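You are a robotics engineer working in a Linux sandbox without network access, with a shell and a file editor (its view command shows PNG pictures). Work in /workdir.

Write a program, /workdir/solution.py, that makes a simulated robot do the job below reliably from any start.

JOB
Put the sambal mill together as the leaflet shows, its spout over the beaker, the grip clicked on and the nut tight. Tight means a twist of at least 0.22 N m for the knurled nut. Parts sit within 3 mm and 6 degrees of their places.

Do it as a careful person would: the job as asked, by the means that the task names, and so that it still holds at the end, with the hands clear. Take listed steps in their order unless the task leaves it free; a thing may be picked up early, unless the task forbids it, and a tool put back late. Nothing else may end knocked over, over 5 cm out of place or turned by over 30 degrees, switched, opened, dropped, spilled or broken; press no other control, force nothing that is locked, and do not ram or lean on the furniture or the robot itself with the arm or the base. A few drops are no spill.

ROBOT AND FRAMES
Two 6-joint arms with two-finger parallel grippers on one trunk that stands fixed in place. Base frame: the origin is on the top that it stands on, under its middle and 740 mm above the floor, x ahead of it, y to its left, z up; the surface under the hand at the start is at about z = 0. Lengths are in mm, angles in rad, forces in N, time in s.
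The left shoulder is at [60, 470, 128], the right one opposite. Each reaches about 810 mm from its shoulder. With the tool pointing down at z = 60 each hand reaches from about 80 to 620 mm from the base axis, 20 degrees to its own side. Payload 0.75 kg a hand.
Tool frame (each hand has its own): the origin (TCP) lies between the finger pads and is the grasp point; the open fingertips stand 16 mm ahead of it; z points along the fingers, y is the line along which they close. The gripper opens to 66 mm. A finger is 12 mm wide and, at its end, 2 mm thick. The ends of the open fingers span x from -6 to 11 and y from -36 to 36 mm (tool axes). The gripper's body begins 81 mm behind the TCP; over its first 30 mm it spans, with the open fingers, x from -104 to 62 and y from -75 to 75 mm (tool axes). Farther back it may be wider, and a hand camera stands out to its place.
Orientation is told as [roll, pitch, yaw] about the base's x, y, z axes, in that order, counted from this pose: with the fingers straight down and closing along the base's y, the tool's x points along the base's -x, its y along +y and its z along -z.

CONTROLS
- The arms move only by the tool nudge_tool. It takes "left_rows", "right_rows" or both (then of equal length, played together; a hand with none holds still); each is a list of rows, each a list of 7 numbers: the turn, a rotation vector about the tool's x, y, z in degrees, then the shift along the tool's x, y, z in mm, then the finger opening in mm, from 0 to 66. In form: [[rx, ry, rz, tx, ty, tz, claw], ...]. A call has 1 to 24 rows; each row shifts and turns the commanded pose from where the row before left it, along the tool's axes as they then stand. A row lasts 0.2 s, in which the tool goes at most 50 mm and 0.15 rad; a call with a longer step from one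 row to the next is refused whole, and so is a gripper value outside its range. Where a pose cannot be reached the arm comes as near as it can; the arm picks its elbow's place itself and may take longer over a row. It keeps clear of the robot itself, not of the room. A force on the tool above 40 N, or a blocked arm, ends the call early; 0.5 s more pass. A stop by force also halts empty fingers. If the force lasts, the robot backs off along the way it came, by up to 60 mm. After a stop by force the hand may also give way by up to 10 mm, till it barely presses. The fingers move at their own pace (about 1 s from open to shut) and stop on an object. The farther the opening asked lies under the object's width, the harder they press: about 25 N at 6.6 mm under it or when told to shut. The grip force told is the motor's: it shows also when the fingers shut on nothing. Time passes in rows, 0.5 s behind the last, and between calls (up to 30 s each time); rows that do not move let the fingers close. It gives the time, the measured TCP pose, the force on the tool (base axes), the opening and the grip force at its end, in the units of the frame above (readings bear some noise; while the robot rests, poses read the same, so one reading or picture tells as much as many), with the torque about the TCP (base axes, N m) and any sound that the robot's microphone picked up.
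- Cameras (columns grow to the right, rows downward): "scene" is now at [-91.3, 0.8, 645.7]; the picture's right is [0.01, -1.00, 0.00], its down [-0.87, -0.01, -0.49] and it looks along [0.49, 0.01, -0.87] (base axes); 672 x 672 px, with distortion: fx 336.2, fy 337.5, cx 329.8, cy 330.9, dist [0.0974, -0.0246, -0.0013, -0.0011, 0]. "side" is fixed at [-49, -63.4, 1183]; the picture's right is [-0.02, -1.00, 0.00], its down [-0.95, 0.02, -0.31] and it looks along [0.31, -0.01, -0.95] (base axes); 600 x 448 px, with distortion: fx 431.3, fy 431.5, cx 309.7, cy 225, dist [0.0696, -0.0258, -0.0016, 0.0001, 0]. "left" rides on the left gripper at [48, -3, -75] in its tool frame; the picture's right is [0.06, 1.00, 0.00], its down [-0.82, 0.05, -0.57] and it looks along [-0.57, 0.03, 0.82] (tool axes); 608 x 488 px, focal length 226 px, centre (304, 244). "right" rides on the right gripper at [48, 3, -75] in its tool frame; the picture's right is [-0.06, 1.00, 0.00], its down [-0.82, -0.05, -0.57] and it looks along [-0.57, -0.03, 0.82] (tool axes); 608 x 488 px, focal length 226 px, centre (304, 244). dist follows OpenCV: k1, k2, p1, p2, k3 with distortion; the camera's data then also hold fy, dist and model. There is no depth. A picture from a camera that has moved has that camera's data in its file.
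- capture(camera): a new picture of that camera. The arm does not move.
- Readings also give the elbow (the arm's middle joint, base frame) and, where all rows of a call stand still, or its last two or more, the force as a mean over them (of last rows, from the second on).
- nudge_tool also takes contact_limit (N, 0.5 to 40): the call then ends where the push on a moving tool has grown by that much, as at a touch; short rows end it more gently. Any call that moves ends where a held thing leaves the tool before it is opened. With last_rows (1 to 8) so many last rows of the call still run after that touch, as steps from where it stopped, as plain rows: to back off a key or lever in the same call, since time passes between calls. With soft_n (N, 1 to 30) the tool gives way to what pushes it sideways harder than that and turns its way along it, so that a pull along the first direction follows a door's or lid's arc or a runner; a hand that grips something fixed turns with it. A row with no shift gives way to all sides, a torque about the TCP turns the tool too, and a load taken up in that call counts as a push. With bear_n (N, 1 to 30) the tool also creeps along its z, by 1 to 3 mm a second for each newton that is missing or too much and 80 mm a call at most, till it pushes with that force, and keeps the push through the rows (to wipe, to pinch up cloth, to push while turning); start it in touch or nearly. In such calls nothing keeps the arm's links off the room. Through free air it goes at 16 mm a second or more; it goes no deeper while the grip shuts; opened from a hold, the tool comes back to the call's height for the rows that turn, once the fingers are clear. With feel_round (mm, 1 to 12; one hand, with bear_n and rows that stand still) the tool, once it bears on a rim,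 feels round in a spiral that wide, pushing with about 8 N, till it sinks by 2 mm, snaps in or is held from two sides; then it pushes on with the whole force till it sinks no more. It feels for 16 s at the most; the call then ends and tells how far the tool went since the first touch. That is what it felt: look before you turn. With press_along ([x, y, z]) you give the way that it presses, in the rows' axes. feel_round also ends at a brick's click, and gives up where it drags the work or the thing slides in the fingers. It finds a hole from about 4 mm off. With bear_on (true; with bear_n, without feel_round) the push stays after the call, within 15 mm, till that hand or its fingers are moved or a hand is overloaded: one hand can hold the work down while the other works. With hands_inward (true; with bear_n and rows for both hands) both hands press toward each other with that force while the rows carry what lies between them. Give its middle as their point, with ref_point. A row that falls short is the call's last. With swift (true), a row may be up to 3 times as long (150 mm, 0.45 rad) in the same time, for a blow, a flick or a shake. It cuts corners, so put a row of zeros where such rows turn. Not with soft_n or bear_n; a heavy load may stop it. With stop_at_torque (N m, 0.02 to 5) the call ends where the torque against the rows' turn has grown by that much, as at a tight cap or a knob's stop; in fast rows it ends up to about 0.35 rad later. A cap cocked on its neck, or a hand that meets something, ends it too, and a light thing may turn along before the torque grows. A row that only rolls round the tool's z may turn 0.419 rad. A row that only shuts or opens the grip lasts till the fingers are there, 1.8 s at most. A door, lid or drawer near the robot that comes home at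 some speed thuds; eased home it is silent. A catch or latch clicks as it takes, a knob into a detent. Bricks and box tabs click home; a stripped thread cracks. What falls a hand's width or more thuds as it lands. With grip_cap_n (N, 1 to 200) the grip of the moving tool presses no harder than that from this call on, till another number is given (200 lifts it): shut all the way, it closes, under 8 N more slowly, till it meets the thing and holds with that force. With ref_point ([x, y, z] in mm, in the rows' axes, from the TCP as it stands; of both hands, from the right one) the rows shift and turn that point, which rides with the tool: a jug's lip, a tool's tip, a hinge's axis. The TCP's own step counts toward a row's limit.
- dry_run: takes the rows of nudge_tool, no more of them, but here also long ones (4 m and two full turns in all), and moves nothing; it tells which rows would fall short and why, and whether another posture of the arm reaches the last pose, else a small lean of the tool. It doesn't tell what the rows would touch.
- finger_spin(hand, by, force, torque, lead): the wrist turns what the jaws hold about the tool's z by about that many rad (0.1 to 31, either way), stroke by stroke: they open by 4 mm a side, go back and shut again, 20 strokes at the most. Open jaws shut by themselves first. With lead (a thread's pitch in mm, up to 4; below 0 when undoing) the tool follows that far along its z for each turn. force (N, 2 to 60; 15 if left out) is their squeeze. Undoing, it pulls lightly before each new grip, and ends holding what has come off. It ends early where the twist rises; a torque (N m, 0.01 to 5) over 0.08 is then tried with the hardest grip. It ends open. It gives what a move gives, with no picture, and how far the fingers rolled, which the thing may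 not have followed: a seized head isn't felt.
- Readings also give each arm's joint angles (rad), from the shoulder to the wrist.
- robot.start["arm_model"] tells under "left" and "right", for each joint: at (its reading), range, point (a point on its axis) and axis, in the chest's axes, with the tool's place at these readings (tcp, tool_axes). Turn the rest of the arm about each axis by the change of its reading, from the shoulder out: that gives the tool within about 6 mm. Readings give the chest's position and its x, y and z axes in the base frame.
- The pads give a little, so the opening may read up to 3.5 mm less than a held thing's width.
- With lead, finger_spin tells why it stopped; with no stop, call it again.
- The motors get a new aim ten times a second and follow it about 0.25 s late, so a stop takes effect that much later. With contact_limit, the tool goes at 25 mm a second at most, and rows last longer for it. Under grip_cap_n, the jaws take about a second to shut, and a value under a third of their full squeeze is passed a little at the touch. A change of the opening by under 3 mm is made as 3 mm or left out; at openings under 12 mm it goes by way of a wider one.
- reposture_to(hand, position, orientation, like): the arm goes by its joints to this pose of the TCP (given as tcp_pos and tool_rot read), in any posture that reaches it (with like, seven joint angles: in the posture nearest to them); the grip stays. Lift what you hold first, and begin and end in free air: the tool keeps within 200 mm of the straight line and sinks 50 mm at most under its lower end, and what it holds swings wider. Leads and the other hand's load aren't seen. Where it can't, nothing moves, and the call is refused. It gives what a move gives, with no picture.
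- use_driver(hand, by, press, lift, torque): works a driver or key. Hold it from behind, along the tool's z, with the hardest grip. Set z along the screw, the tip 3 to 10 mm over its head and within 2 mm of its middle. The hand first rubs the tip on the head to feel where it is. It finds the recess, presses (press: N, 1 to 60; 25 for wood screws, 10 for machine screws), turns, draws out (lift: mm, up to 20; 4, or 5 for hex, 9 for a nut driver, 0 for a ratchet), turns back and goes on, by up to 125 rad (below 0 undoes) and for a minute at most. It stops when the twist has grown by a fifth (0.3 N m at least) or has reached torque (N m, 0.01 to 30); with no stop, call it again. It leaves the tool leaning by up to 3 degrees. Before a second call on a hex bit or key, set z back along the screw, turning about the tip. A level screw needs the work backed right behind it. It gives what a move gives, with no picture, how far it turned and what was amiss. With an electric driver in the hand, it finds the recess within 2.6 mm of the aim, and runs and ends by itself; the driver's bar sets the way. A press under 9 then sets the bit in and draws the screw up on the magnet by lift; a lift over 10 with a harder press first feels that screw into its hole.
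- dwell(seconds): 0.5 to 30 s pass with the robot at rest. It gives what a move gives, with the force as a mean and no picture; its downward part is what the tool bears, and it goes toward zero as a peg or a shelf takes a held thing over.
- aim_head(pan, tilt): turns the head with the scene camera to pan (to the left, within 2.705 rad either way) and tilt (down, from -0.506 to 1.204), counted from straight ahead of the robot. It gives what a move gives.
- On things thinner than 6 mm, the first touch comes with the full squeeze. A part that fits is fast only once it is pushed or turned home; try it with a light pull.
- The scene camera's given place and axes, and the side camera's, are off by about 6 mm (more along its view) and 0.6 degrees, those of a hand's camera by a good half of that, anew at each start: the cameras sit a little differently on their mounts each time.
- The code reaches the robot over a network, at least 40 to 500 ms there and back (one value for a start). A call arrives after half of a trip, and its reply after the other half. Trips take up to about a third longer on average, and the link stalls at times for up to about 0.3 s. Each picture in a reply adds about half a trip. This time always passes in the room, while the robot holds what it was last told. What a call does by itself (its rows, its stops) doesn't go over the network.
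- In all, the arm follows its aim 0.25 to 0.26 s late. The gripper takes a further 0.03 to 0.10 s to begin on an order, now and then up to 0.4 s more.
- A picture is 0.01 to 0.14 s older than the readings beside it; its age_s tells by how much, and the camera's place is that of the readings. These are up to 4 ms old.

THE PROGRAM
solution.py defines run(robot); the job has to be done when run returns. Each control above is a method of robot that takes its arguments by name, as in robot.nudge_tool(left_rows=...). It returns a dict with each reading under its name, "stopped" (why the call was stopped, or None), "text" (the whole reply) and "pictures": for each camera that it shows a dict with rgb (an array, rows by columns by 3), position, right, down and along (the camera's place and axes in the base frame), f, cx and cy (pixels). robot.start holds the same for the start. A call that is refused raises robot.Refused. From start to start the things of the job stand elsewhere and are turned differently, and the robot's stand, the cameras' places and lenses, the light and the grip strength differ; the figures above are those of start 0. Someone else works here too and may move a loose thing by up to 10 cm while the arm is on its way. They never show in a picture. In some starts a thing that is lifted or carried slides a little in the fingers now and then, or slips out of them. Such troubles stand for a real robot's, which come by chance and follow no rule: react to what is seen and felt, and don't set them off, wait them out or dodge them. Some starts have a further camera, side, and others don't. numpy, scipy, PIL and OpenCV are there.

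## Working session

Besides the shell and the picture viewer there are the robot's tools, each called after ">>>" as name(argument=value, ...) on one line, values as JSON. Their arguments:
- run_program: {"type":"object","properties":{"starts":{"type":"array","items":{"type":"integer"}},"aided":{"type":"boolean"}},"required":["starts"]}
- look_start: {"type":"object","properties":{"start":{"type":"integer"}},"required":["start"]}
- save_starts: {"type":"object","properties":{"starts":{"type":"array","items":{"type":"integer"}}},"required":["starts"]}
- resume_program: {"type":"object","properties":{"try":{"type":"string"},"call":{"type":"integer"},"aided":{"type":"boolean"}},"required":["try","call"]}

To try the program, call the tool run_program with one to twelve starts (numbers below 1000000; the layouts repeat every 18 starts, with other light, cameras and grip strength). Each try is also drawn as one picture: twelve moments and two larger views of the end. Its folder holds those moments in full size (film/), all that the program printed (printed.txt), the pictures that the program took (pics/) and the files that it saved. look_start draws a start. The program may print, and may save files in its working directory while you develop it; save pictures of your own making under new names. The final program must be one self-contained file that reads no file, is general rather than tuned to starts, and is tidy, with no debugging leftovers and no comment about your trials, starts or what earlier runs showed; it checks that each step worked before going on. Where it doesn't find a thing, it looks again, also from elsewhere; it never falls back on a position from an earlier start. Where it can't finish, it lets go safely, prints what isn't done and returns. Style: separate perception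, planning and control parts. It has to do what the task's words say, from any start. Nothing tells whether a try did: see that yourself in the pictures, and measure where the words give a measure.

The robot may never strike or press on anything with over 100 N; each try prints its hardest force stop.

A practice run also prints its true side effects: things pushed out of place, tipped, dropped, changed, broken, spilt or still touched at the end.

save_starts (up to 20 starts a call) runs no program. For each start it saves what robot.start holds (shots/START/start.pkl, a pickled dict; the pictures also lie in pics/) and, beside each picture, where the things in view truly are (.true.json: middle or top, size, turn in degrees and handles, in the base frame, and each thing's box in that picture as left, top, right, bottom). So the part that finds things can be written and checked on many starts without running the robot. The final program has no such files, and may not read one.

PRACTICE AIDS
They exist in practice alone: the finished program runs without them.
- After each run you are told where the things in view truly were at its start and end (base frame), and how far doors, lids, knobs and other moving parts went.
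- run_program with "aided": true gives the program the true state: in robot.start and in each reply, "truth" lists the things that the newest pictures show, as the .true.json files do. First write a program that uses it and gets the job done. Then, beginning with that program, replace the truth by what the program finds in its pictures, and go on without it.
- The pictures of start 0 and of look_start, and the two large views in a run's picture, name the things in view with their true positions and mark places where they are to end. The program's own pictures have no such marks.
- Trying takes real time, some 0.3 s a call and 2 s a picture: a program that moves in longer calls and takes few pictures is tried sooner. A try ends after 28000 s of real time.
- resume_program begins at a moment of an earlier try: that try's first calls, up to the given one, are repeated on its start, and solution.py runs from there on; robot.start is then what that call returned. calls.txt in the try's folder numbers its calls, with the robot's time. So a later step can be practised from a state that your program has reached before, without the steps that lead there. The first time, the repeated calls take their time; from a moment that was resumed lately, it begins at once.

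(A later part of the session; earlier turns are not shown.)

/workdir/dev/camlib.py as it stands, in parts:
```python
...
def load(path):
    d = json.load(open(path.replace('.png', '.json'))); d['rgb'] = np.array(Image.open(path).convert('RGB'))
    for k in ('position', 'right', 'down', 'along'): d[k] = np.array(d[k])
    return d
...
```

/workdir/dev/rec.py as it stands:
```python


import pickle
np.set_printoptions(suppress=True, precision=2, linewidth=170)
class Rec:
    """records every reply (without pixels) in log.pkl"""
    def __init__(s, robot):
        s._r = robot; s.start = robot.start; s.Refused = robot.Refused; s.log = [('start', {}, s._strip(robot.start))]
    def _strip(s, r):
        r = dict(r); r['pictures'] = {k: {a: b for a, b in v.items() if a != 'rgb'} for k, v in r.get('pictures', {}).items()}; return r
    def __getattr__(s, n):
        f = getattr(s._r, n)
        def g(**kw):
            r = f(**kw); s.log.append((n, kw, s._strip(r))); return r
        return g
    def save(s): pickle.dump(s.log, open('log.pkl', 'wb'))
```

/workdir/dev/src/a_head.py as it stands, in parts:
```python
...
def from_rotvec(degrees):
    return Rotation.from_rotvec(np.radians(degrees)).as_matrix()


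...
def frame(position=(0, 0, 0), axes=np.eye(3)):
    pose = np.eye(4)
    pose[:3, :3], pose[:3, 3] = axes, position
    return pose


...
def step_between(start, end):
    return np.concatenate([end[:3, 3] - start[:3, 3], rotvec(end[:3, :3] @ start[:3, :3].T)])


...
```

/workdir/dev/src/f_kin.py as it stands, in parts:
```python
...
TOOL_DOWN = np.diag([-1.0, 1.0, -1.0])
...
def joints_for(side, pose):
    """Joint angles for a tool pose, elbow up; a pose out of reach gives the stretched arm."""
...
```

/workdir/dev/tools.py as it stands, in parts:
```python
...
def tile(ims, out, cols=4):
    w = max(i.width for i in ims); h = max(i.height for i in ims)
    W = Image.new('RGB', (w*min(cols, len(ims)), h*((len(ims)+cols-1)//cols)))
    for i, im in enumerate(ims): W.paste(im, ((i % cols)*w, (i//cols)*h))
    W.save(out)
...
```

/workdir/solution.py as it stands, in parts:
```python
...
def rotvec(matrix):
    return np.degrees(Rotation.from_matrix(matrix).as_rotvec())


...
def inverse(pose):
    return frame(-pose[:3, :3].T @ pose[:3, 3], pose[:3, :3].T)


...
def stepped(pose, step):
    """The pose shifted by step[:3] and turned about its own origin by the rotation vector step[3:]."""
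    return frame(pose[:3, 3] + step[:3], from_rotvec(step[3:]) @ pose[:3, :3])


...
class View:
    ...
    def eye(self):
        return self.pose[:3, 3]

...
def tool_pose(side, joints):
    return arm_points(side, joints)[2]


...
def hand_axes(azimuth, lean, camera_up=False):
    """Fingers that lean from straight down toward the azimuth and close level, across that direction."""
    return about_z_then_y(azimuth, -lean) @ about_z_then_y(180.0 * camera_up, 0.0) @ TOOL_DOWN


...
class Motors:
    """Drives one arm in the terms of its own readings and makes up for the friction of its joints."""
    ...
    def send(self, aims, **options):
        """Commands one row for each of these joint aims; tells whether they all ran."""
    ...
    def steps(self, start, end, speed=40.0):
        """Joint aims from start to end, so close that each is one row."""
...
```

>>> run_program(starts=[3])

```text
start 3: the program ran to its end; ended at 129 s after 71 calls; force stops 0; side effects: none; picture: runs/008_start3/film.png
truly, at the start (base frame, mm): steel beaker middle [301.0, 360.0, 23.0], turned 48.0 degrees; spouted catch pan middle [536.0, 218.0, 14.0], turned 89.0 degrees; grooved bed stone middle [213.0, 186.0, 11.0], turned -82.0 degrees; brass spacer middle [392.0, 317.0, 5.0], turned 153.0 degrees; runner stone middle [479.0, 80.0, 40.0], turned -8.0 degrees; mill hopper middle [454.0, -117.0, 23.0], turned 7.0 degrees; crank arm middle [262.0, -317.0, 18.0], turned 17.0 degrees; pressure spring middle [186.0, 304.0, 9.0], turned -41.0 degrees; knurled nut middle [234.0, -209.0, 8.0], turned 40.0 degrees; wooden crank grip middle [163.0, 39.0, 14.0], turned 76.0 degrees
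truly, at the end (base frame, mm): steel beaker middle [301.0, 360.0, 23.0], turned 48.0 degrees; spouted catch pan middle [536.0, 218.0, 14.0], turned 89.0 degrees; grooved bed stone middle [213.0, 186.0, 11.0], turned -82.0 degrees; brass spacer middle [392.0, 317.0, 5.0], turned 153.0 degrees; runner stone middle [479.0, 80.0, 40.0], turned -8.0 degrees; mill hopper middle [454.0, -117.0, 23.0], turned 7.0 degrees; crank arm middle [262.0, -317.0, 18.0], turned 17.0 degrees; pressure spring middle [186.0, 304.0, 9.0], turned -41.0 degrees; knurled nut middle [234.0, -209.0, 8.0], turned 40.0 degrees; wooden crank grip middle [163.0, 39.0, 14.0], turned 76.0 degrees
5]
A 5 0.48 [ 0.38 -0.1   0.48  0.33  0.26  0.28]
A 6 0.56 [ 0.45 -0.13  0.66  0.25  0.27  0.53]
A 7 0.64 [ 0.48 -0.11  0.75  0.29  0.41  0.65]
A 8 0.72 [ 0.76 -0.17  1.06  0.21  0.41  1.12]
A 9 0.8 [ 0.81 -0.12  1.12  0.21  0.42  1.27]
A 10 0.88 [0.89 0.31 1.11 0.7  0.91 1.28]
A 11 0.96 [0.91 0.29 1.17 0.79 0.83 1.23]
A 12 1.04 [1.13 0.3  1.27 0.65 0.66 1.46]
A 13 1.12 [1.22 0.34 1.4  0.63 0.61 1.52]
A 14 1.04 [1.17 0.36 1.45 0.75 0.56 1.39]
A 15 0.96 [1.15 0.4  1.51 0.79 0.79 1.34]
A 16 0.88 [1.17 0.46 1.45 0.65 0.94 1.36]
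A 17 0.8 [1.24 0.44 1.42 0.24 0.87 1.55]
A 18 0.72 [1.21 0.45 1.39 0.47 0.77 1.38]
A 19 0.64 [0.99 0.42 1.39 0.71 0.6  0.75]
A 20 0.56 [0.78 0.42 1.4  0.63 0.33 0.5 ]
A 21 0.48 [0.85 0.43 1.34 0.34 0.29 0.69]
A 22 0.4 [ 0.82  0.42  1.32 -0.14  0.31  0.94]
A 23 0.32 [ 0.85  0.4   1.14 -0.19  0.31  1.02]
A 24 0.24 [ 0.74  0.44  0.84 -0.21  0.45  0.83]
A 25 0.16 [ 0.64  0.43  0.81 -0.3  -0.07  0.59]
A 26 0.08 [ 0.46  0.18  0.86 -0.25 -0.1   0.28]
A 27 -0.0 [ 0.4   0.16  0.86 -0.21 -0.06  0.22]
A 28 -0.08 [ 0.28  0.2   0.73 -0.24 -0.16  0.34]
A 29 -0.16 [ 0.16  0.1   0.7  -0.27 -0.17 -0.01]
A 30 -0.08 [ 0.14 -0.03  0.74 -0.43 -0.56 -0.03]
A 31 -0.0 [ 0.22 -0.03  0.69 -0.6  -0.43  0.18]
A 32 0.08 [ 0.2  -0.01  0.65 -0.25 -0.19  0.03]
A 33 0.16 [ 0.28 -0.02  0.65 -0.36 -0.2   0.33]
A 34 0.24 [ 0.2  -0.08  0.68  0.15  0.04  0.09]
A 35 0.32 [ 0.22 -0.09  0.71  0.13 -0.17  0.19]
A 36 0.4 [ 0.43 -0.01  0.83  0.05 -0.21  0.37]
A 37 0.48 [ 0.52  0.03  0.77 -0.1   0.56  0.76]
A 38 0.56 [ 0.67  0.01  0.9  -0.17  0.3   0.98]
A 39 0.64 [ 0.87  0.01  0.87 -0.28  0.17  1.2 ]
A 40 0.72 [ 0.95  0.08  0.87 -0.21  0.67  1.36]
A 41 0.8 [1.08 0.18 1.   0.05 0.49 1.42]
A 42 0.88 [1.08 0.32 1.17 0.31 0.43 1.2 ]
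A 43 0.96 [1.05 0.37 1.25 0.51 0.66 1.17]
B [ 2.   1.8 -0.1] [ 0.3 -0.1  0.4] [ 0.5  0.2 -0.2] [-0.05 -0.38  0.03  0.7   0.07 -0.75]
B [-0.3  0.4 -0.8] [0.5 0.7 0.6] [-0.6 -1.2 -0.4] [ 0.06 -0.48  0.11  0.57 -0.16 -0.56]
B [-0.4 -0.9  0.6] [ 0.4  0.3 -0.2] [-0.4  0.8  0.7] [ 0.13 -0.38  0.15  0.45 -0.23 -0.27]
B [0.8 0.4 0.4] [-1.  -1.3  0. ] [ 0.5  0.1 -0.1] [ 0.07 -0.43  0.22  0.6  -0.11 -0.49]
C [-0.3 -1.   0.4] [-0.3  1.  -0.4] [ 1.7 -1.2 -0.6] [-0.06 -0.05 -0.38  0.08  0.33  0.32]
C [-1.4 -0.1 -0.3] [-0.3  0.4  1.1] [ 0.6 -1.3  0.7] [-0.03 -0.05 -0.11  0.51  0.14 -0.03]
C [-0.2  0.1 -1.1] [-0.1  1.  -1.6] [-0.1  0.   0.6] [ 0.05  0.   -0.42  0.2   0.11  0.23]
C [ 0.4 -0.1  1.4] [-0.9 -0.3 -1. ] [ 0.4 -0.6 -1.1] [ 0.13 -0.07 -0.48  0.15  0.26  0.09]
```

```bash
cd /workdir; cat > dev/p1.py <<'EOF'
import sys; sys.path.insert(0,'/workdir/dev')
from tools import *
log = pickle.load(open('runs/008_start3/log.pkl','rb'))
def pose(r, side): return frame(r[side+'_tcp_pos'], Rotation.from_euler('xyz', r[side+'_tool_rot']).as_matrix() @ TOOL_DOWN)
side='left'
cmd = pose(log[0][2], side); qp=None
for i,(n,kw,r) in enumerate(log[1:48]):
    for row in kw.get(side+'_rows',[]):
        cmd = cmd @ frame(row[3:6], from_rotvec(row[:3]))
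    j=np.degrees(np.array(r[side+'_joint angles'])[[0,1,3,4,5,6]])*[-1,1,1,-1,1,-1]
    if i==2: c0=cmd.copy(); j0=joints_for(side,cmd); print(row)
    if i>=2: print(i, step_between(cmd,pose(r,side)), j-joints_for(side,cmd), r['left_contact_force'], r['time_s'])
EOF
python3 dev/p1.py
```

```text
[-0.3352341913365059, 0.8097003823782033, 7.299531449382524, 2.1446559203756124, 2.6145619541884457, 2.2421586969761194, 66.0]
2 [ 1.2   2.9   4.9  -0.89 -0.01  0.5 ] [ 0.51 -0.49 -0.09 -0.32 -0.17 -0.01] [0.4, 0.0, 3.4] 9.0
3 [ 0.52  2.82  3.22 -0.69 -0.06  0.41] [ 0.31 -0.57  0.23 -0.23 -0.25 -0.09] [2.8, -2.4, 4.3] 10.0
4 [-0.46  2.44  3.84 -0.7  -0.09  0.16] [ 0.23 -0.65  0.15 -0.31 -0.27  0.12] [0.2, 0.6, 2.1] 11.1
5 [-1.03  1.55  4.36 -0.85 -0.09  0.08] [ 0.15 -0.62  0.07 -0.39 -0.35  0.04] [-0.5, 0.3, 3.7] 12.1
6 [-0.7   1.46  3.17 -0.59 -0.21  0.06] [ 0.07 -0.52  0.05 -0.24 -0.2   0.13] [0.4, 1.8, 1.1] 13.2
7 [-1.27  0.87  4.28 -0.83 -0.12 -0.02] [-0.01 -0.6  -0.03 -0.32 -0.28  0.05] [0.9, -1.4, 3.7] 14.2
8 [-1.53  0.07  4.69 -0.84 -0.24 -0.01] [-0.09 -0.57  0.01 -0.22 -0.25 -0.03] [-0.1, -2.2, 3.2] 15.2
9 [-2.19  0.06  4.89 -0.91 -0.22 -0.16] [-0.05 -0.53  0.04 -0.3  -0.33  0.  ] [0.0, -2.0, 2.8] 16.2
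10 [-2.74  0.05  5.1  -0.92 -0.2  -0.22] [-0.13 -0.61  0.08 -0.38 -0.35  0.04] [0.1, -0.6, 2.4] 17.2
11 [-2.4   1.34  4.4  -0.78 -0.21 -0.34] [ 0.07 -0.69  0.28 -0.46 -0.43  0.36] [0.3, -2.6, 4.3] 18.2
12 [-2.64  0.92  4.9  -0.89 -0.24 -0.44] [-0.01 -0.77  0.32 -0.54 -0.51  0.45] [0.1, -1.6, 2.9] 19.2
13 [-1.59  1.59  2.39 -0.16 -0.18 -0.29] [ 0.03 -0.45  0.24 -0.11 -0.07  0.37] [-1.6, 2.0, 0.1] 20.2
14 [-1.83  1.07  3.59 -0.44 -0.29 -0.29] [-0.05 -0.53  0.16 -0.07 -0.15  0.23] [-0.4, -0.3, 3.2] 21.2
15 [-1.37  0.93  4.28 -0.72 -0.33 -0.33] [ 0.04 -0.61  0.13 -0.27 -0.35  0.32] [-0.5, -0.9, 4.2] 22.2
16 [-1.5   0.7   4.47 -0.9  -0.31 -0.33] [ 0.07 -0.69  0.28 -0.35 -0.6   0.36] [-0.8, -3.0, 4.2] 23.2
17 [-0.97  1.33  2.78 -0.58 -0.3  -0.26] [ 0.15 -0.61  0.36 -0.27 -0.63  0.44] [-1.6, 0.7, 0.2] 24.3
18 [-0.73  2.67  0.39 -0.04 -0.11 -0.14] [ 0.23 -0.48  0.44 -0.3  -0.27  0.52] [-2.8, 4.8, -1.0] 25.3
19 [-0.39  3.39 -1.31  0.29  0.12 -0.07] [ 0.31 -0.4   0.52 -0.22 -0.07  0.6 ] [-1.6, 2.6, -2.9] 26.3
20 [-0.24  3.62 -2.4   0.34  0.36 -0.11] [ 0.39 -0.32  0.6  -0.43  0.01  0.68] [-1.9, 3.9, -3.2] 27.3
21 [ 0.8   4.24 -3.2   0.57  0.21  0.  ] [ 0.47 -0.24  0.68 -0.18 -0.03  0.64] [-1.7, 6.0, -5.0] 28.3
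22 [ 0.76  3.85 -3.7   0.5   0.17  0.26] [ 0.38 -0.16  0.65  0.02 -0.12  0.21] [1.1, 1.0, -2.0] 29.4
23 [ 0.21  2.76 -4.61  0.4   0.23  0.21] [ 0.35 -0.08  0.73 -0.08 -0.27  0.12] [0.8, -1.9, 0.2] 30.4
24 [ 0.67  3.07 -5.71  0.55  0.38  0.16] [ 0.31  0.    0.81  0.   -0.25  0.2 ] [-0.1, 0.9, -3.2] 31.4
25 [ 0.03  2.97 -7.12  0.67  0.7  -0.01] [ 0.39  0.08  0.89 -0.55 -0.17  0.56] [-0.8, -0.8, -4.0] 32.4
26 [ 0.9   3.36 -7.03  0.81  0.63 -0.01] [ 0.47  0.16  0.8  -0.47 -0.09  0.64] [-1.0, 2.0, -5.9] 33.4
27 [ 1.17  3.15 -6.74  0.89  0.69  0.11] [ 0.55  0.24  0.53 -0.39  0.05  0.61] [-0.1, 3.4, -6.2] 34.4
28 [ 1.54  1.84 -6.66  0.54  0.58  0.1 ] [ 0.52  0.32  0.61 -0.42 -0.33  0.4 ] [3.1, -2.5, -1.0] 35.6
29 [ 0.72  2.32 -6.38  0.51  0.58  0.18] [ 0.43  0.23  0.69 -0.34 -0.25  0.31] [2.6, -3.9, -1.5] 36.6
30 [ 1.    2.9  -7.6   0.79  0.61  0.22] [ 0.39  0.31  0.77 -0.26 -0.17  0.39] [1.7, -1.5, -3.0] 37.6
31 [ 1.18  2.37 -8.02  0.97  0.51  0.03] [ 0.36  0.28  0.8  -0.18 -0.2   0.47] [1.7, -1.2, -2.4] 38.7
32 [ 0.87  2.54 -8.45  0.94  0.64  0.21] [ 0.38  0.36  0.76 -0.16 -0.01  0.32] [2.1, -1.6, -2.5] 39.7
33 [-0.02  0.97 -5.72  0.17  0.5   0.07] [ 0.3   0.16  0.68 -0.47 -0.49  0.24] [1.2, -2.1, -0.7] 40.7
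34 [-0.6   0.6  -4.4  -0.04  0.56 -0.03] [ 0.22  0.08  0.6  -0.43 -0.51  0.16] [3.1, -4.9, 2.3] 41.7
35 [-0.68  0.82 -3.28 -0.02  0.42  0.09] [ 0.14  0.    0.52 -0.34 -0.36  0.08] [0.9, -0.5, -0.3] 42.8
36 [-1.06  0.34 -1.86 -0.23  0.34 -0.11] [ 0.06 -0.08  0.44 -0.31 -0.44  0.  ] [0.8, -2.6, 0.3] 43.8
37 [-1.33  0.85 -0.54 -0.18  0.1   0.02] [-0.02 -0.16  0.36 -0.1  -0.23 -0.08] [0.3, -1.5, -0.5] 44.8
38 [-1.7  -0.24  1.07 -0.58 -0.06 -0.13] [-0.1  -0.24  0.28 -0.18 -0.49 -0.16] [0.2, -2.9, 2.8] 45.8
39 [-1.17 -0.03  0.98 -0.68 -0.02 -0.1 ] [ 0.11 -0.32  0.37 -0.55 -0.57  0.16] [1.6, -4.4, 4.5] 46.8
40 [-2.23  1.17  0.69 -0.25  0.32 -0.16] [ 0.03 -0.4   0.29 -0.63 -0.07  0.37] [-3.1, 2.4, -0.7] 47.8
41 [-1.99  0.76  1.69 -0.58  0.17 -0.27] [ 0.12 -0.48  0.21 -0.71 -0.33  0.52] [0.1, -1.4, 3.1] 48.8
42 [-1.44  0.45  3.4  -0.94  0.05 -0.31] [ 0.27 -0.56  0.13 -0.9  -0.63  0.61] [-0.4, -1.5, 3.8] 49.8
43 [-1.8   1.34  3.2  -0.65  0.21 -0.26] [ 0.19 -0.52  0.05 -0.87 -0.08  0.64] [-1.7, 0.4, 2.2] 50.8
44 [-0.94  1.22  3.3  -0.7  -0.03 -0.27] [ 0.28 -0.49  0.09 -0.66 -0.39  0.56] [0.1, 0.8, 1.5] 51.8
45 [-0.89  0.79  2.59 -0.74 -0.05 -0.16] [ 0.2  -0.45  0.24 -0.51 -0.47  0.31] [0.6, -3.1, 4.2] 52.8
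46 [-1.43  0.87  2.59 -0.64 -0.04 -0.15] [ 0.12 -0.48  0.21 -0.42 -0.27  0.23] [-1.9, 1.0, 0.9] 53.8
```

```bash
cd /workdir; cat > dev/p1.py <<'EOF'
import sys; sys.path.insert(0,'/workdir/dev')
from tools import *
log = pickle.load(open('runs/008_start3/log.pkl','rb'))
def pose(r, side): return frame(r[side+'_tcp_pos'], Rotation.from_euler('xyz', r[side+'_tool_rot']).as_matrix() @ TOOL_DOWN)
side='left'
cmd = pose(log[0][2], side); qp=None
for i,(n,kw,r) in enumerate(log[1:48]):
    for row in kw.get(side+'_rows',[]):
        cmd = cmd @ frame(row[3:6], from_rotvec(row[:3]))
    j=np.degrees(np.array(r[side+'_joint angles'])[[0,1,3,4,5,6]])*[-1,1,1,-1,1,-1]
    P=tool_pose(side,j); J=np.array([step_between(P,tool_pose(side,j+0.01*e))/0.01 for e in np.eye(6)])
    J[:,:3]*=180/np.pi/1000
    tau=-J@np.r_[r['left_contact_force'],r['left_torque']]
    if i==2: c0=cmd.copy(); j0=joints_for(side,cmd)
    if i>=2 and i<34: print(i, j-j0, joints_for(side,cmd)-j, tau, r['right_contact_force'], r['right_tcp_pos'])
EOF
python3 dev/p1.py; cat runs/008_start3/calls.txt | head -5; ls -la --time-style=full-iso runs/008_start3 solution.py
```

```text
2 [ 0.51 -0.49 -0.09 -0.32 -0.17 -0.01] [-0.51  0.49  0.09  0.32  0.17  0.01] [-0.22  1.36  1.42 -0.08  0.36  0.11] [1.9, 2.9, 2.4] [274.3, -89.0, 310.2]
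3 [ 0.39 -0.49  0.31 -0.15 -0.17 -0.01] [-0.31  0.57 -0.23  0.23  0.25  0.09] [-0.39  1.12  2.2  -0.21  0.88  0.11] [0.4, 2.6, 2.2] [274.3, -89.1, 310.2]
4 [ 0.39 -0.49  0.31 -0.15 -0.11  0.28] [-0.23  0.65 -0.15  0.31  0.27 -0.12] [-0.25  1.13  1.01 -0.09  0.34  0.09] [1.4, 2.5, 1.7] [274.3, -89.1, 310.2]
5 [ 0.39 -0.38  0.31 -0.15 -0.11  0.28] [-0.15  0.62 -0.07  0.39  0.35 -0.04] [-0.02  1.59  1.42 -0.04  0.28  0.1 ] [2.4, 2.9, 1.9] [274.3, -89.1, 310.1]
6 [ 0.39 -0.2   0.37  0.08  0.12  0.45] [-0.07  0.52 -0.05  0.24  0.2  -0.13] [-0.54  0.78  0.38 -0.25  0.01 -0.04] [1.4, 3.2, 1.8] [274.3, -89.1, 310.1]
7 [ 0.39 -0.2   0.37  0.08  0.12  0.45] [ 0.01  0.6   0.03  0.32  0.28 -0.05] [ 0.02  1.19  1.69 -0.19  0.57 -0.01] [1.7, 2.5, 1.2] [274.3, -89.1, 310.1]
8 [ 0.39 -0.09  0.49  0.26  0.23  0.45] [ 0.09  0.57 -0.01  0.22  0.25  0.03] [0.56 1.19 1.72 0.18 0.78 0.14] [1.2, 2.5, 1.0] [274.3, -89.1, 310.1]
9 [0.51 0.03 0.6  0.26 0.23 0.56] [ 0.05  0.53 -0.04  0.3   0.33 -0.  ] [0.54 1.02 1.52 0.17 0.71 0.09] [1.4, 1.7, 2.2] [274.3, -89.1, 310.1]
10 [0.51 0.03 0.72 0.26 0.29 0.68] [ 0.13  0.61 -0.08  0.38  0.35 -0.04] [0.1  1.08 1.23 0.09 0.5  0.14] [2.0, 2.3, 1.3] [274.3, -89.1, 310.1]
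11 [0.79 0.03 1.   0.26 0.29 1.08] [-0.07  0.69 -0.28  0.46  0.43 -0.36] [0.52 1.41 2.1  0.02 0.82 0.06] [0.3, 2.9, 1.6] [274.3, -89.1, 310.1]
12 [0.79 0.03 1.12 0.26 0.29 1.25] [ 0.01  0.77 -0.32  0.54  0.51 -0.45] [0.37 1.15 1.56 0.12 0.7  0.11] [0.9, 2.4, 1.0] [274.3, -89.1, 310.1]
13 [0.91 0.43 1.12 0.77 0.81 1.25] [-0.03  0.45 -0.24  0.11  0.07 -0.37] [ 0.08  0.51 -0.27  0.04 -0.28 -0.05] [0.9, 1.6, 1.1] [274.3, -89.1, 310.1]
14 [0.91 0.43 1.12 0.89 0.81 1.19] [ 0.05  0.53 -0.16  0.07  0.15 -0.23] [ 0.17  1.18  1.16 -0.11  0.2  -0.04] [0.7, 2.7, 1.2] [274.3, -89.2, 310.1]
15 [1.08 0.43 1.17 0.77 0.69 1.36] [-0.04  0.61 -0.13  0.27  0.35 -0.32] [ 0.32  1.72  1.83 -0.01  0.56  0.08] [1.6, 3.0, 1.4] [274.3, -89.2, 310.1]
16 [1.19 0.43 1.4  0.77 0.52 1.48] [-0.07  0.69 -0.28  0.35  0.6  -0.36] [1.01 1.37 1.96 0.15 0.74 0.01] [1.6, 2.5, 1.1] [274.3, -89.2, 310.1]
17 [1.19 0.43 1.4  0.77 0.41 1.48] [-0.15  0.61 -0.36  0.27  0.63 -0.44] [ 0.22  0.32 -0.13  0.14 -0.19  0.09] [0.8, 1.5, 0.4] [274.3, -89.2, 310.1]
18 [1.19 0.48 1.4  0.66 0.69 1.48] [-0.23  0.48 -0.44  0.3   0.27 -0.52] [-0.38  0.49 -1.2   0.03 -0.91  0.03] [0.6, 1.9, 1.6] [274.3, -89.2, 310.2]
19 [1.19 0.48 1.4  0.66 0.81 1.48] [-0.31  0.4  -0.52  0.22  0.07 -0.6 ] [-0.12 -0.67 -1.58  0.09 -0.69 -0.03] [-0.2, 1.1, 1.1] [274.3, -89.2, 310.2]
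20 [1.19 0.48 1.4  0.37 0.81 1.48] [-0.39  0.32 -0.6   0.43 -0.01 -0.68] [-0.44 -0.78 -2.07 -0.01 -1.11 -0.04] [0.9, 0.1, 0.7] [274.3, -89.2, 310.2]
21 [1.19 0.48 1.4  0.54 0.69 1.36] [-0.47  0.24 -0.68  0.18  0.03 -0.64] [-1.02 -1.21 -2.98 -0.08 -1.5  -0.03] [0.8, 0.4, -1.3] [274.3, -89.2, 310.2]
22 [1.02 0.48 1.29 0.66 0.52 0.85] [-0.38  0.16 -0.65 -0.02  0.12 -0.21] [-0.62 -0.98 -1.03 -0.13 -0.46 -0.04] [0.8, 1.3, 0.7] [274.3, -89.2, 310.2]
23 [0.91 0.48 1.29 0.48 0.29 0.68] [-0.35  0.08 -0.73  0.08  0.27 -0.12] [ 0.19 -0.35  0.27  0.07  0.21  0.04] [0.2, 1.1, -0.3] [274.3, -89.2, 310.2]
24 [0.79 0.48 1.29 0.48 0.23 0.68] [-0.31 -0.   -0.81 -0.    0.25 -0.2 ] [-0.19 -1.26 -1.48  0.06 -0.51 -0.02] [-0.1, 0.6, 1.2] [274.3, -89.2, 310.2]
25 [ 0.79  0.48  1.29 -0.15  0.23  0.96] [-0.39 -0.08 -0.89  0.55  0.17 -0.56] [ 0.39 -1.9  -1.81  0.33 -0.58  0.05] [0.4, 0.8, 0.8] [274.3, -89.2, 310.2]
26 [ 0.79  0.48  1.12 -0.15  0.23  0.96] [-0.47 -0.16 -0.8   0.47  0.09 -0.64] [-0.23 -2.08 -2.71  0.18 -0.94  0.04] [0.5, 0.9, 1.3] [274.3, -89.2, 310.2]
27 [ 0.79  0.48  0.77 -0.15  0.29  0.85] [-0.55 -0.24 -0.53  0.39 -0.05 -0.61] [-0.77 -2.09 -2.93 -0.09 -1.08 -0.1 ] [1.5, 0.7, 1.3] [274.3, -89.2, 310.2]
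28 [ 0.68  0.48  0.77 -0.26 -0.17  0.56] [-0.52 -0.32 -0.61  0.42  0.33 -0.4 ] [-0.29 -1.04  0.13 -0.11  0.42 -0.04] [0.4, 1.3, 0.4] [274.3, -89.2, 310.2]
29 [ 0.51  0.31  0.77 -0.26 -0.17  0.39] [-0.43 -0.23 -0.69  0.34  0.25 -0.31] [ 0.05 -1.47 -0.03  0.09  0.41  0.1 ] [1.3, 0.8, 0.2] [274.3, -89.3, 310.2]
30 [ 0.39  0.31  0.77 -0.26 -0.17  0.39] [-0.39 -0.31 -0.77  0.26  0.17 -0.39] [-0.16 -1.49 -0.8   0.06  0.1   0.04] [0.7, 0.1, 0.2] [274.3, -89.3, 310.2]
31 [ 0.28  0.2   0.72 -0.26 -0.28  0.39] [-0.36 -0.28 -0.8   0.18  0.2  -0.47] [-0.22 -1.39 -0.78 -0.02 -0.06 -0.03] [1.3, 0.9, 1.0] [274.3, -89.3, 310.2]
32 [ 0.22  0.2   0.6  -0.32 -0.17  0.16] [-0.38 -0.36 -0.76  0.16  0.01 -0.32] [-0.22 -1.61 -0.83 -0.15 -0.07 -0.14] [0.6, 1.2, 0.7] [274.2, -89.3, 310.3]
33 [ 0.22  0.08  0.6  -0.55 -0.57  0.16] [-0.3  -0.16 -0.68  0.47  0.49 -0.24] [ 0.17 -0.66  0.09  0.04  0.32 -0.01] [1.1, 1.8, 1.2] [274.2, -89.3, 310.3]
1 1.9 s nudge_tool
2 7.7 s nudge_tool
3 9.0 s nudge_tool
4 10.0 s nudge_tool
5 11.1 s nudge_tool
-rw-r--r-- 1 agent agent 30201 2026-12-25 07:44:14.498586661 +0000 solution.py

runs/008_start3:
total 1104
drwxr-xr-x 4 agent agent   4096 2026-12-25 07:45:33.384857150 +0000 .
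drwxr-xr-x 9 agent agent   4096 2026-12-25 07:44:27.644854377 +0000 ..
-rw-r--r-- 1 agent agent   1487 1970-01-01 00:00:00.000000000 +0000 calls.txt
drwxr-xr-x 2 agent agent   4096 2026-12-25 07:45:33.368857149 +0000 film
-rw-r--r-- 1 agent agent 901378 1970-01-01 00:00:00.000000000 +0000 film.png
-rw-r--r-- 1 agent agent 164421 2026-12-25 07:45:27.555194515 +0000 log.pkl
drwxr-xr-x 2 agent agent   4096 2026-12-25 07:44:28.008799574 +0000 pics
-rw-r--r-- 1 agent agent   2731 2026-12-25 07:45:27.550845072 +0000 printed.txt
-rw-r--r-- 1 agent agent  30201 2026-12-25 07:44:27.655142961 +0000 solution.py
```

```bash
cd /workdir; cat > dev/p1.py <<'EOF'
import sys; sys.path.insert(0,'/workdir/dev')
from tools import *
log = pickle.load(open('runs/008_start3/log.pkl','rb'))
def pose(r, side): return frame(r[side+'_tcp_pos'], Rotation.from_euler('xyz', r[side+'_tool_rot']).as_matrix() @ TOOL_DOWN)
side='left'
cmd = pose(log[0][2], side); qp=None
for i,(n,kw,r) in enumerate(log[1:48]):
    for row in kw.get(side+'_rows',[]):
        cmd = cmd @ frame(row[3:6], from_rotvec(row[:3]))
    e=Rotation.from_matrix(cmd[:3,:3]@TOOL_DOWN).as_euler('xyz')
    if i>=2 : print(i, cmd[:3,3], (e*1000).round(1), '|', r['left_tcp_pos'], (np.array(r['left_tool_rot'])*1000).round(0))
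print(row)
EOF
python3 dev/p1.py
```

```text
2 [330. 130. 290.] [  -0.   733.  2443.5] | [331.2, 132.9, 294.9] [  16.  743. 2463.]
3 [330.58 130.68 288.68] [  -4.6  729.5 2441.1] | [331.1, 133.5, 291.9] [   7.  738. 2456.]
4 [331.16 131.36 287.36] [  -9.2  725.9 2438.8] | [330.7, 133.8, 291.2] [   2.  735. 2449.]
5 [331.73 132.05 286.04] [ -13.8  722.2 2436.5] | [330.7, 133.6, 290.4] [   0.  733. 2447.]
6 [332.3  132.74 284.73] [ -18.3  718.6 2434.2] | [331.6, 134.2, 287.9] [ -11.  728. 2440.]
7 [332.87 133.43 283.42] [ -22.8  715.  2431.9] | [331.6, 134.3, 287.7] [ -10.  726. 2440.]
8 [333.43 134.13 282.11] [ -27.2  711.3 2429.7] | [331.9, 134.2, 286.8] [ -16.  724. 2437.]
9 [333.99 134.84 280.81] [ -31.6  707.6 2427.5] | [331.8, 134.9, 285.7] [ -19.  721. 2433.]
10 [334.54 135.55 279.5 ] [ -36.   704.  2425.4] | [331.8, 135.6, 284.6] [ -23.  717. 2430.]
11 [335.1  136.26 278.2 ] [ -40.3  700.3 2423.3] | [332.7, 137.6, 282.6] [ -30.  712. 2424.]
12 [335.64 136.98 276.9 ] [ -44.6  696.5 2421.2] | [333.0, 137.9, 281.8] [ -33.  710. 2421.]
13 [336.19 137.71 275.61] [ -48.9  692.8 2419.1] | [334.6, 139.3, 278.0] [ -49.  697. 2414.]
14 [336.73 138.43 274.31] [ -53.1  689.1 2417.1] | [334.9, 139.5, 277.9] [ -50.  698. 2414.]
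15 [337.27 139.17 273.02] [ -57.3  685.3 2415.1] | [335.9, 140.1, 277.3] [ -50.  698. 2414.]
16 [337.8  139.9  271.73] [ -61.5  681.6 2413.1] | [336.3, 140.6, 276.2] [ -51.  696. 2414.]
17 [337.27 139.17 273.02] [ -57.3  685.3 2415.1] | [336.3, 140.5, 275.8] [ -52.  696. 2414.]
18 [336.73 138.43 274.31] [ -53.1  689.1 2417.1] | [336.0, 141.1, 274.7] [ -54.  691. 2414.]
19 [336.19 137.71 275.61] [ -48.9  692.8 2419.1] | [335.8, 141.1, 274.3] [ -52.  688. 2416.]
20 [335.64 136.98 276.9 ] [ -44.6  696.5 2421.2] | [335.4, 140.6, 274.5] [ -45.  688. 2419.]
21 [335.1  136.26 278.2 ] [ -40.3  700.3 2423.3] | [335.9, 140.5, 275.0] [ -47.  691. 2419.]
22 [334.54 135.55 279.5 ] [ -36.   704.  2425.4] | [335.3, 139.4, 275.8] [ -42.  696. 2426.]
23 [333.99 134.84 280.81] [ -31.6  707.6 2427.5] | [334.2, 137.6, 276.2] [ -35.  700. 2429.]
24 [333.43 134.13 282.11] [ -27.2  711.3 2429.7] | [334.1, 137.2, 276.4] [ -31.  700. 2430.]
25 [332.87 133.43 283.42] [ -22.8  715.  2431.9] | [332.9, 136.4, 276.3] [ -24.  698. 2431.]
26 [332.3  132.74 284.73] [ -18.3  718.6 2434.2] | [333.2, 136.1, 277.7] [ -23.  701. 2431.]
27 [331.73 132.05 286.04] [ -13.8  722.2 2436.5] | [332.9, 135.2, 279.3] [ -19.  703. 2435.]
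28 [331.16 131.36 287.36] [  -9.2  725.9 2438.8] | [332.7, 133.2, 280.7] [ -10.  712. 2440.]
29 [330.58 130.68 288.68] [  -4.6  729.5 2441.1] | [331.3, 133.0, 282.3] [  -5.  716. 2444.]
30 [330. 130. 290.] [  -0.   733.  2443.5] | [331.0, 132.9, 282.4] [  -5.  716. 2444.]
31 [329.42 129.33 291.32] [   4.7  736.6 2445.9] | [330.6, 131.7, 283.3] [  -5.  719. 2440.]
32 [328.83 128.66 292.65] [   9.4  740.2 2448.3] | [329.7, 131.2, 284.2] [   2.  721. 2447.]
33 [329.42 129.33 291.32] [   4.7  736.6 2445.9] | [329.4, 130.3, 285.6] [   9.  728. 2450.]
34 [330. 130. 290.] [  -0.   733.  2443.5] | [329.4, 130.6, 285.6] [   9.  726. 2449.]
35 [330.58 130.68 288.68] [  -4.6  729.5 2441.1] | [329.9, 131.5, 285.4] [   2.  724. 2447.]
36 [331.16 131.36 287.36] [  -9.2  725.9 2438.8] | [330.1, 131.7, 285.5] [   0.  724. 2443.]
37 [331.73 132.05 286.04] [ -13.8  722.2 2436.5] | [330.4, 132.9, 285.5] [  -9.  723. 2440.]
38 [332.3  132.74 284.73] [ -18.3  718.6 2434.2] | [330.6, 132.5, 285.8] [  -9.  726. 2438.]
39 [332.87 133.43 283.42] [ -22.8  715.  2431.9] | [331.7, 133.4, 284.4] [ -11.  723. 2438.]
40 [333.43 134.13 282.11] [ -27.2  711.3 2429.7] | [331.2, 135.3, 282.8] [ -18.  710. 2433.]
41 [333.99 134.84 280.81] [ -31.6  707.6 2427.5] | [332.0, 135.6, 282.5] [ -19.  712. 2431.]
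42 [334.54 135.55 279.5 ] [ -36.   704.  2425.4] | [333.1, 136.0, 282.9] [ -19.  714. 2431.]
43 [335.1  136.26 278.2 ] [ -40.3  700.3 2423.3] | [333.3, 137.6, 281.4] [ -26.  705. 2428.]
44 [335.64 136.98 276.9 ] [ -44.6  696.5 2421.2] | [334.7, 138.2, 280.2] [ -33.  705. 2424.]
45 [336.19 137.71 275.61] [ -48.9  692.8 2419.1] | [335.3, 138.5, 278.2] [ -37.  702. 2424.]
46 [336.73 138.43 274.31] [ -53.1  689.1 2417.1] | [335.3, 139.3, 276.9] [ -43.  697. 2421.]
[0.16840335829082573, -0.20942190725181736, 0.1007143935998212, -0.8836142871584229, -0.8566278894197126, 0.9902834566967442, 66.0]
```

```bash
cd /workdir; cat > dev/t_fine.py <<'EOF'
def run(robot):
    robot = Rec(robot); ms = {}
    for side, sg in (('left', 1), ('right', -1)):
        m = ms[side] = Motors(robot, side)
        P = frame((330, 150*sg, 290), hand_axes(-40*sg, 42, True))
        m.send(m.steps(m.aim, joints_for(side, frame((280, 230*sg, 300), hand_axes(-30*sg, 20)))))
        m.send(m.steps(m.aim, joints_for(side, P)))
    for k in range(50):
        d = np.array((0, 0, -0.8) if k < 20 else (0, 0, 0) if k < 26 else (0.6, 0, 0) if k < 44 else (0, 0, 0))
        rows = {}
        for side, m in ms.items():
            new = stepped(m.command, np.r_[d, (0, 0, 0) if side == 'left' or not d.any() else (0.05, 0.05, 0.05)])
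            step = inverse(m.command) @ new; m.command = new
            rows[side+'_rows'] = [[float(round(v, 6)) for v in (*rotvec(step[:3, :3]), *step[:3, 3], 66)]]
        r = robot.nudge_tool(**rows)
        for m in ms.values(): m.reply = r
        print(k, *[step_between(m.command, m.pose).round(1) for m in ms.values()])
    robot.save()
EOF
cat dev/src/*.py dev/rec.py dev/t_fine.py > solution.py
```

```text
(no output)
```

>>> run_program(starts=[3])

```text
start 3: the program ran to its end; ended at 69 s after 56 calls; force stops 0; side effects: none; picture: runs/009_start3/film.png
truly, at the start (base frame, mm): steel beaker middle [301.0, 360.0, 23.0], turned 48.0 degrees; spouted catch pan middle [536.0, 218.0, 14.0], turned 89.0 degrees; grooved bed stone middle [213.0, 186.0, 11.0], turned -82.0 degrees; brass spacer middle [392.0, 317.0, 5.0], turned 153.0 degrees; runner stone middle [479.0, 80.0, 40.0], turned -8.0 degrees; mill hopper middle [454.0, -117.0, 23.0], turned 7.0 degrees; crank arm middle [262.0, -317.0, 18.0], turned 17.0 degrees; pressure spring middle [186.0, 304.0, 9.0], turned -41.0 degrees; knurled nut middle [234.0, -209.0, 8.0], turned 40.0 degrees; wooden crank grip middle [163.0, 39.0, 14.0], turned 76.0 degrees
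truly, at the end (base frame, mm): steel beaker middle [301.0, 360.0, 23.0], turned 48.0 degrees; spouted catch pan middle [536.0, 218.0, 14.0], turned 89.0 degrees; grooved bed stone middle [213.0, 186.0, 11.0], turned -82.0 degrees; brass spacer middle [392.0, 317.0, 5.0], turned 153.0 degrees; runner stone middle [479.0, 80.0, 40.0], turned -8.0 degrees; mill hopper middle [454.0, -117.0, 23.0], turned 7.0 degrees; crank arm middle [262.0, -317.0, 18.0], turned 17.0 degrees; pressure spring middle [186.0, 304.0, 9.0], turned -41.0 degrees; knurled nut middle [234.0, -209.0, 8.0], turned 40.0 degrees; wooden crank grip middle [163.0, 39.0, 14.0], turned 76.0 degrees; leaflet middle [675.0, -170.0, 133.0], turned -90.0 degrees; tomato middle [636.0, 385.0, 25.0], turned -10.0 degrees
 3.1  0.6 -0.1  0.1]
13 [ 0.   1.2  4.5 -0.4 -0.3 -0.2] [-2.6  0.9  3.5  0.5 -0.2  0.1]
14 [ 0.1  1.2  4.1 -0.4 -0.3 -0.1] [-2.3  0.6  3.1  0.5 -0.2  0.1]
15 [ 0.   1.2  4.7 -0.4 -0.3 -0.1] [-2.2  0.4  3.7  0.4 -0.2  0.1]
16 [ 0.   1.   4.4 -0.4 -0.3 -0.1] [-2.2  0.3  4.3  0.3 -0.2  0. ]
17 [ 0.1  0.9  4.7 -0.5 -0.4 -0.1] [-2.7  1.   2.5  0.6 -0.1  0. ]
18 [ 0.   0.9  5.3 -0.5 -0.4 -0.1] [-2.4  0.7  2.8  0.6 -0.  -0.1]
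19 [ 0.   0.5  5.4 -0.5 -0.4 -0.1] [-2.2  0.4  3.2  0.6 -0.1 -0.1]
20 [ 0.   0.5  5.2 -0.5 -0.4 -0.1] [-2.2  0.3  2.8  0.5  0.  -0.1]
21 [-0.1  0.6  4.9 -0.5 -0.4 -0.1] [-2.4  0.3  2.7  0.5 -0.1 -0.1]
22 [ 0.1  0.6  4.7 -0.5 -0.3 -0.2] [-2.4  0.3  2.5  0.5 -0.1 -0.1]
23 [ 0.   0.6  4.4 -0.5 -0.3 -0.2] [-2.4  0.2  2.3  0.5 -0.1 -0.1]
24 [ 0.   0.6  4.2 -0.5 -0.3 -0.2] [-2.4  0.1  2.2  0.5 -0.1 -0.1]
25 [ 0.1  0.8  4.  -0.5 -0.3 -0.2] [-2.3  0.2  1.8  0.5 -0.1 -0.1]
26 [-0.5  0.8  3.8 -0.4 -0.2 -0.2] [-2.8  0.2  1.8  0.4 -0.1 -0.1]
27 [-1.1  0.8  3.7 -0.4 -0.2 -0.2] [-3.  -0.1  1.7  0.5  0.1 -0.1]
28 [-1.9  0.5  3.6 -0.5 -0.1 -0.1] [-3.4 -0.3  1.6  0.5  0.2 -0.2]
29 [-2.5  0.5  3.5 -0.5 -0.1 -0.1] [-2.7 -1.2  1.5  0.5  0.  -0.2]
30 [-2.4  0.5  3.  -0.5 -0.1 -0.2] [-3.2 -1.2  1.5  0.4 -0.  -0.3]
31 [-2.5  0.8  2.6 -0.4 -0.  -0.1] [-3.5 -1.2  1.2  0.5  0.2  0.4]
32 [-2.5  1.4  2.4 -0.4 -0.  -0.1] [-4.1 -1.2  1.1  0.5  0.2  0.2]
33 [-3.   1.1  1.3 -0.3  0.  -0.2] [-4.2 -1.6  0.6  0.4  0.2  0.3]
34 [-3.4  0.8  0.9 -0.2  0.1 -0.2] [-3.9 -1.6  0.4  0.3  0.2  0.2]
35 [-2.6  1.9  0.6 -0.2  0.1 -0.1] [-4.4 -1.3 -0.6  0.2  0.3  0.2]
36 [-3.1  1.9  0.7 -0.2  0.1 -0.1] [-4.9 -1.3 -0.5  0.1  0.2  0.1]
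37 [-3.4  1.9  0.5 -0.2  0.1 -0.1] [-4.8 -1.8 -0.2  0.1  0.2  0.1]
38 [-3.7  1.9  0.3 -0.2  0.1 -0.1] [-5.1 -1.4 -1.9 -0.   0.6  0. ]
39 [-3.9  1.9  0.2 -0.2  0.1 -0.1] [-4.4 -1.9 -1.1 -0.1  0.6 -0. ]
40 [-4.1  1.8  0.2 -0.2  0.1 -0.1] [-4.8 -1.7 -1.3 -0.1  0.5 -0.1]
41 [-3.6  2.2 -1.  -0.1  0.2 -0.1] [-5.3 -1.7 -1.1 -0.2  0.5 -0.1]
42 [-3.4  2.5 -1.4 -0.1  0.2 -0.2] [-4.6 -0.9 -0.5  0.2  0.4  0.1]
43 [-3.9  2.2 -1.7 -0.1  0.3 -0.2] [-4.8 -1.1 -0.4  0.1  0.3  0.1]
44 [-3.8  2.1 -1.5 -0.1  0.3 -0.2] [-4.4 -1.5 -0.5  0.1  0.3  0.1]
45 [-3.7  2.1 -1.3 -0.1  0.3 -0.2] [-4.3 -1.5 -0.4  0.1  0.3  0.1]
46 [-3.6  2.1 -1.2 -0.1  0.2 -0.2] [-4.2 -1.5 -0.3  0.1  0.3  0. ]
47 [-3.5  2.  -1.1 -0.1  0.2 -0.2] [-4.1 -1.5 -0.2  0.1  0.3  0. ]
48 [-3.3  2.  -0.9 -0.1  0.2 -0.2] [-4.  -1.5 -0.2  0.2  0.2 -0.1]
49 [-3.2  1.9 -0.8 -0.1  0.2 -0.2] [-3.9 -1.5 -0.1  0.2  0.2 -0.1]
```

```bash
cd /workdir; cat runs/009_start3/printed.txt | head -14
```

```text
0 [ 0.   1.8  4.2 -0.5 -0.1  0.1] [ 0.4 -3.3  4.9  0.8 -0.2 -0.7]
1 [ 0.1  1.5  4.7 -0.6 -0.2  0.1] [ 0.3 -3.3  5.5  0.8 -0.3 -0.8]
2 [-0.3  1.9  3.8 -0.4 -0.   0.1] [ 0.3 -2.5  5.6  0.6 -0.4 -0.6]
3 [-0.2  1.8  4.3 -0.4 -0.2  0.1] [ 0.5 -2.2  5.5  0.7 -0.5 -0.7]
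4 [-0.1  1.5  4.9 -0.5 -0.3  0.1] [-1.6 -0.9  5.1  0.8 -0.1 -0.2]
5 [ 0.   1.3  5.6 -0.6 -0.2  0. ] [-1.7 -0.9  5.4  0.6 -0.  -0.3]
6 [ 0.2  1.5  4.7 -0.4 -0.3 -0. ] [-2.4  0.   5.   0.6 -0.1  0.1]
7 [ 0.1  1.2  4.6 -0.5 -0.4 -0. ] [-2.4  0.1  5.6  0.5 -0.1  0.1]
8 [ 0.1  1.2  5.1 -0.5 -0.4 -0.1] [-2.3  0.   5.   0.5 -0.2  0.2]
9 [ 0.2  1.1  5.5 -0.5 -0.4 -0.1] [-2.3 -0.1  5.5  0.4 -0.2  0.1]
10 [-0.1  1.1  4.8 -0.5 -0.3 -0.1] [-2.4  0.2  5.7  0.4 -0.3  0.1]
11 [-0.2  1.3  3.3 -0.4 -0.2 -0.2] [-3.2  1.2  3.1  0.6 -0.1  0.2]
12 [-0.1  1.4  3.9 -0.4 -0.2 -0.1] [-2.8  1.   3.1  0.6 -0.1  0.1]
13 [ 0.   1.2  4.5 -0.4 -0.3 -0.2] [-2.6  0.9  3.5  0.5 -0.2  0.1]
```

```bash
cd /workdir
cat dev/f1.py | head -40; ls runs/00[3-6]*/pics | head -120 | tr '\n' ' '; python3 - <<'EOF'
import sys; sys.path.insert(0,'/workdir/dev')
from tools import *
ims=[]
for s in (0,5):
  for side in ('left','right'):
    im=Image.open(f'/workdir/shots/{s}/pics/000_{side}.png').convert('RGB'); a=(255*(np.array(im)/255.)**0.55).astype(np.uint8); ims.append(Image.fromarray(a))
tile(ims,'/workdir/v/a.png',2)
EOF
```

```text
from tools import *
from scipy.optimize import least_squares
from scipy.spatial import cKDTree
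P='runs/006_start0/pics/'
MOUNT={}
d=pickle.load(open('shots/0/start.pkl','rb'))
for s in ('left','right'):
    Ms=[]
    for i in range(18):
        d=pickle.load(open(f'shots/{i}/start.pkl','rb'))
        Ms.append(inverse(frame(d[s+'_tcp_pos'],Rotation.from_euler('xyz',d[s+'_tool_rot']).as_matrix()@np.diag([-1.,1,-1])))@View(d['pictures'][s]).pose)
    Ms=np.array(Ms); MOUNT[s]=frame(Ms[:,:3,3].mean(0),Rotation.from_matrix(Ms[:,:3,:3].mean(0)).as_matrix()); print(s,MOUNT[s][:3,3],Ms[:,:3,3].std(0),rotvec(MOUNT[s][:3,:3]),np.std([rotvec(m[:3,:3]) for m in Ms],0))
v=loadv(P+'084_right.png'); v.pose=MOUNT['right']
obs={'A':[(229.2,200),(376.2,190),(268.5,196.9),(335.4,193.1)],'B':[(234.6,220),(373.1,209.2),(271.5,216.2),(335.4,211.5)],
'apex':[(216.2,233.1),(390.8,223.1),(261.5,230),(345.4,225.4)],'corner':[(153.1,403.8),(467.7,395.4),(221.5,402.3),(398.5,396.2)],'notch':[(134.6,255.4),(467.7,235.4),(206.2,250.8),(391.5,240.8)],
'low':[(167.7,413.8),(454.6,401.5),(230.8,411.5),(389.2,407.7)]}
def res(x):
    out=[]
    for i,k in enumerate(obs):
        p=x[3+3*i:6+3*i]
        for (g,w),uv in zip(((-1,65.9),(1,65.9),(-1,30.1),(1,30.1)),obs[k]):
            out+=list(v.project(from_rotvec([x[1],0,x[2]])@np.array([p[0],g*(p[1]+w/2),p[2]])+[0,x[0],0])+.5-uv)
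    return out
r=least_squares(res,np.r_[0,0,0,np.zeros(18)]); print(r.x[:3],np.std(r.fun))
for i,k in enumerate(obs): print(k,r.x[3+3*i:6+3*i])
runs/003_start0/pics: 000_left.json 000_left.png 000_right.json 000_right.png 000_scene.json 000_scene.png 000_side.json 000_side.png 003_right.json 003_right.png 005_right.json 005_right.png 008_right.json 008_right.png 010_right.json 010_right.png 012_right.json 012_right.png 014_right.json 014_right.png 017_right.json 017_right.png 019_right.json 019_right.png 021_right.json 021_right.png 023_right.json 023_right.png 026_right.json 026_right.png 028_right.json 028_right.png 030_right.json 030_right.png 032_right.json 032_right.png 035_right.json 035_right.png  runs/004_start0/pics: 000_left.json 000_left.png 000_right.json 000_right.png 000_scene.json 000_scene.png 000_side.json 000_side.png 003_right.json 003_right.png 005_right.json 005_right.png 008_right.json 008_right.png 010_right.json 010_right.png 012_right.json 012_right.png 014_right.json 014_right.png 017_right.json 017_right.png 019_right.json 019_right.png 021_right.json 021_right.png 023_right.json 023_right.png 026_right.json 026_right.png 028_right.json 028_right.png 030_right.json 030_right.png  runs/005_start0/pics: 000_left.json 000_left.png 000_right.json 000_right.png 000_scene.json 000_scene.png 000_side.json 000_side.png 005_left.json 005_left.png 007_left.json 007_left.png 010_left.json 010_left.png 013_left.json 013_left.png 016_left.json 016_left.png 021_left.json 021_left.png 024_left.json 024_left.png 028_left.json 028_left.png 031_left.json 031_left.png 036_left.json 036_left.png 038_left.json 038_left.png 043_left.json 043_left.png 045_left.json 045_left.png 050_left.json 050_left.png 052_left.json 052_left.png 059_right.json 059_right.png 062_right.json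 062_right.png 066_right.json 
```

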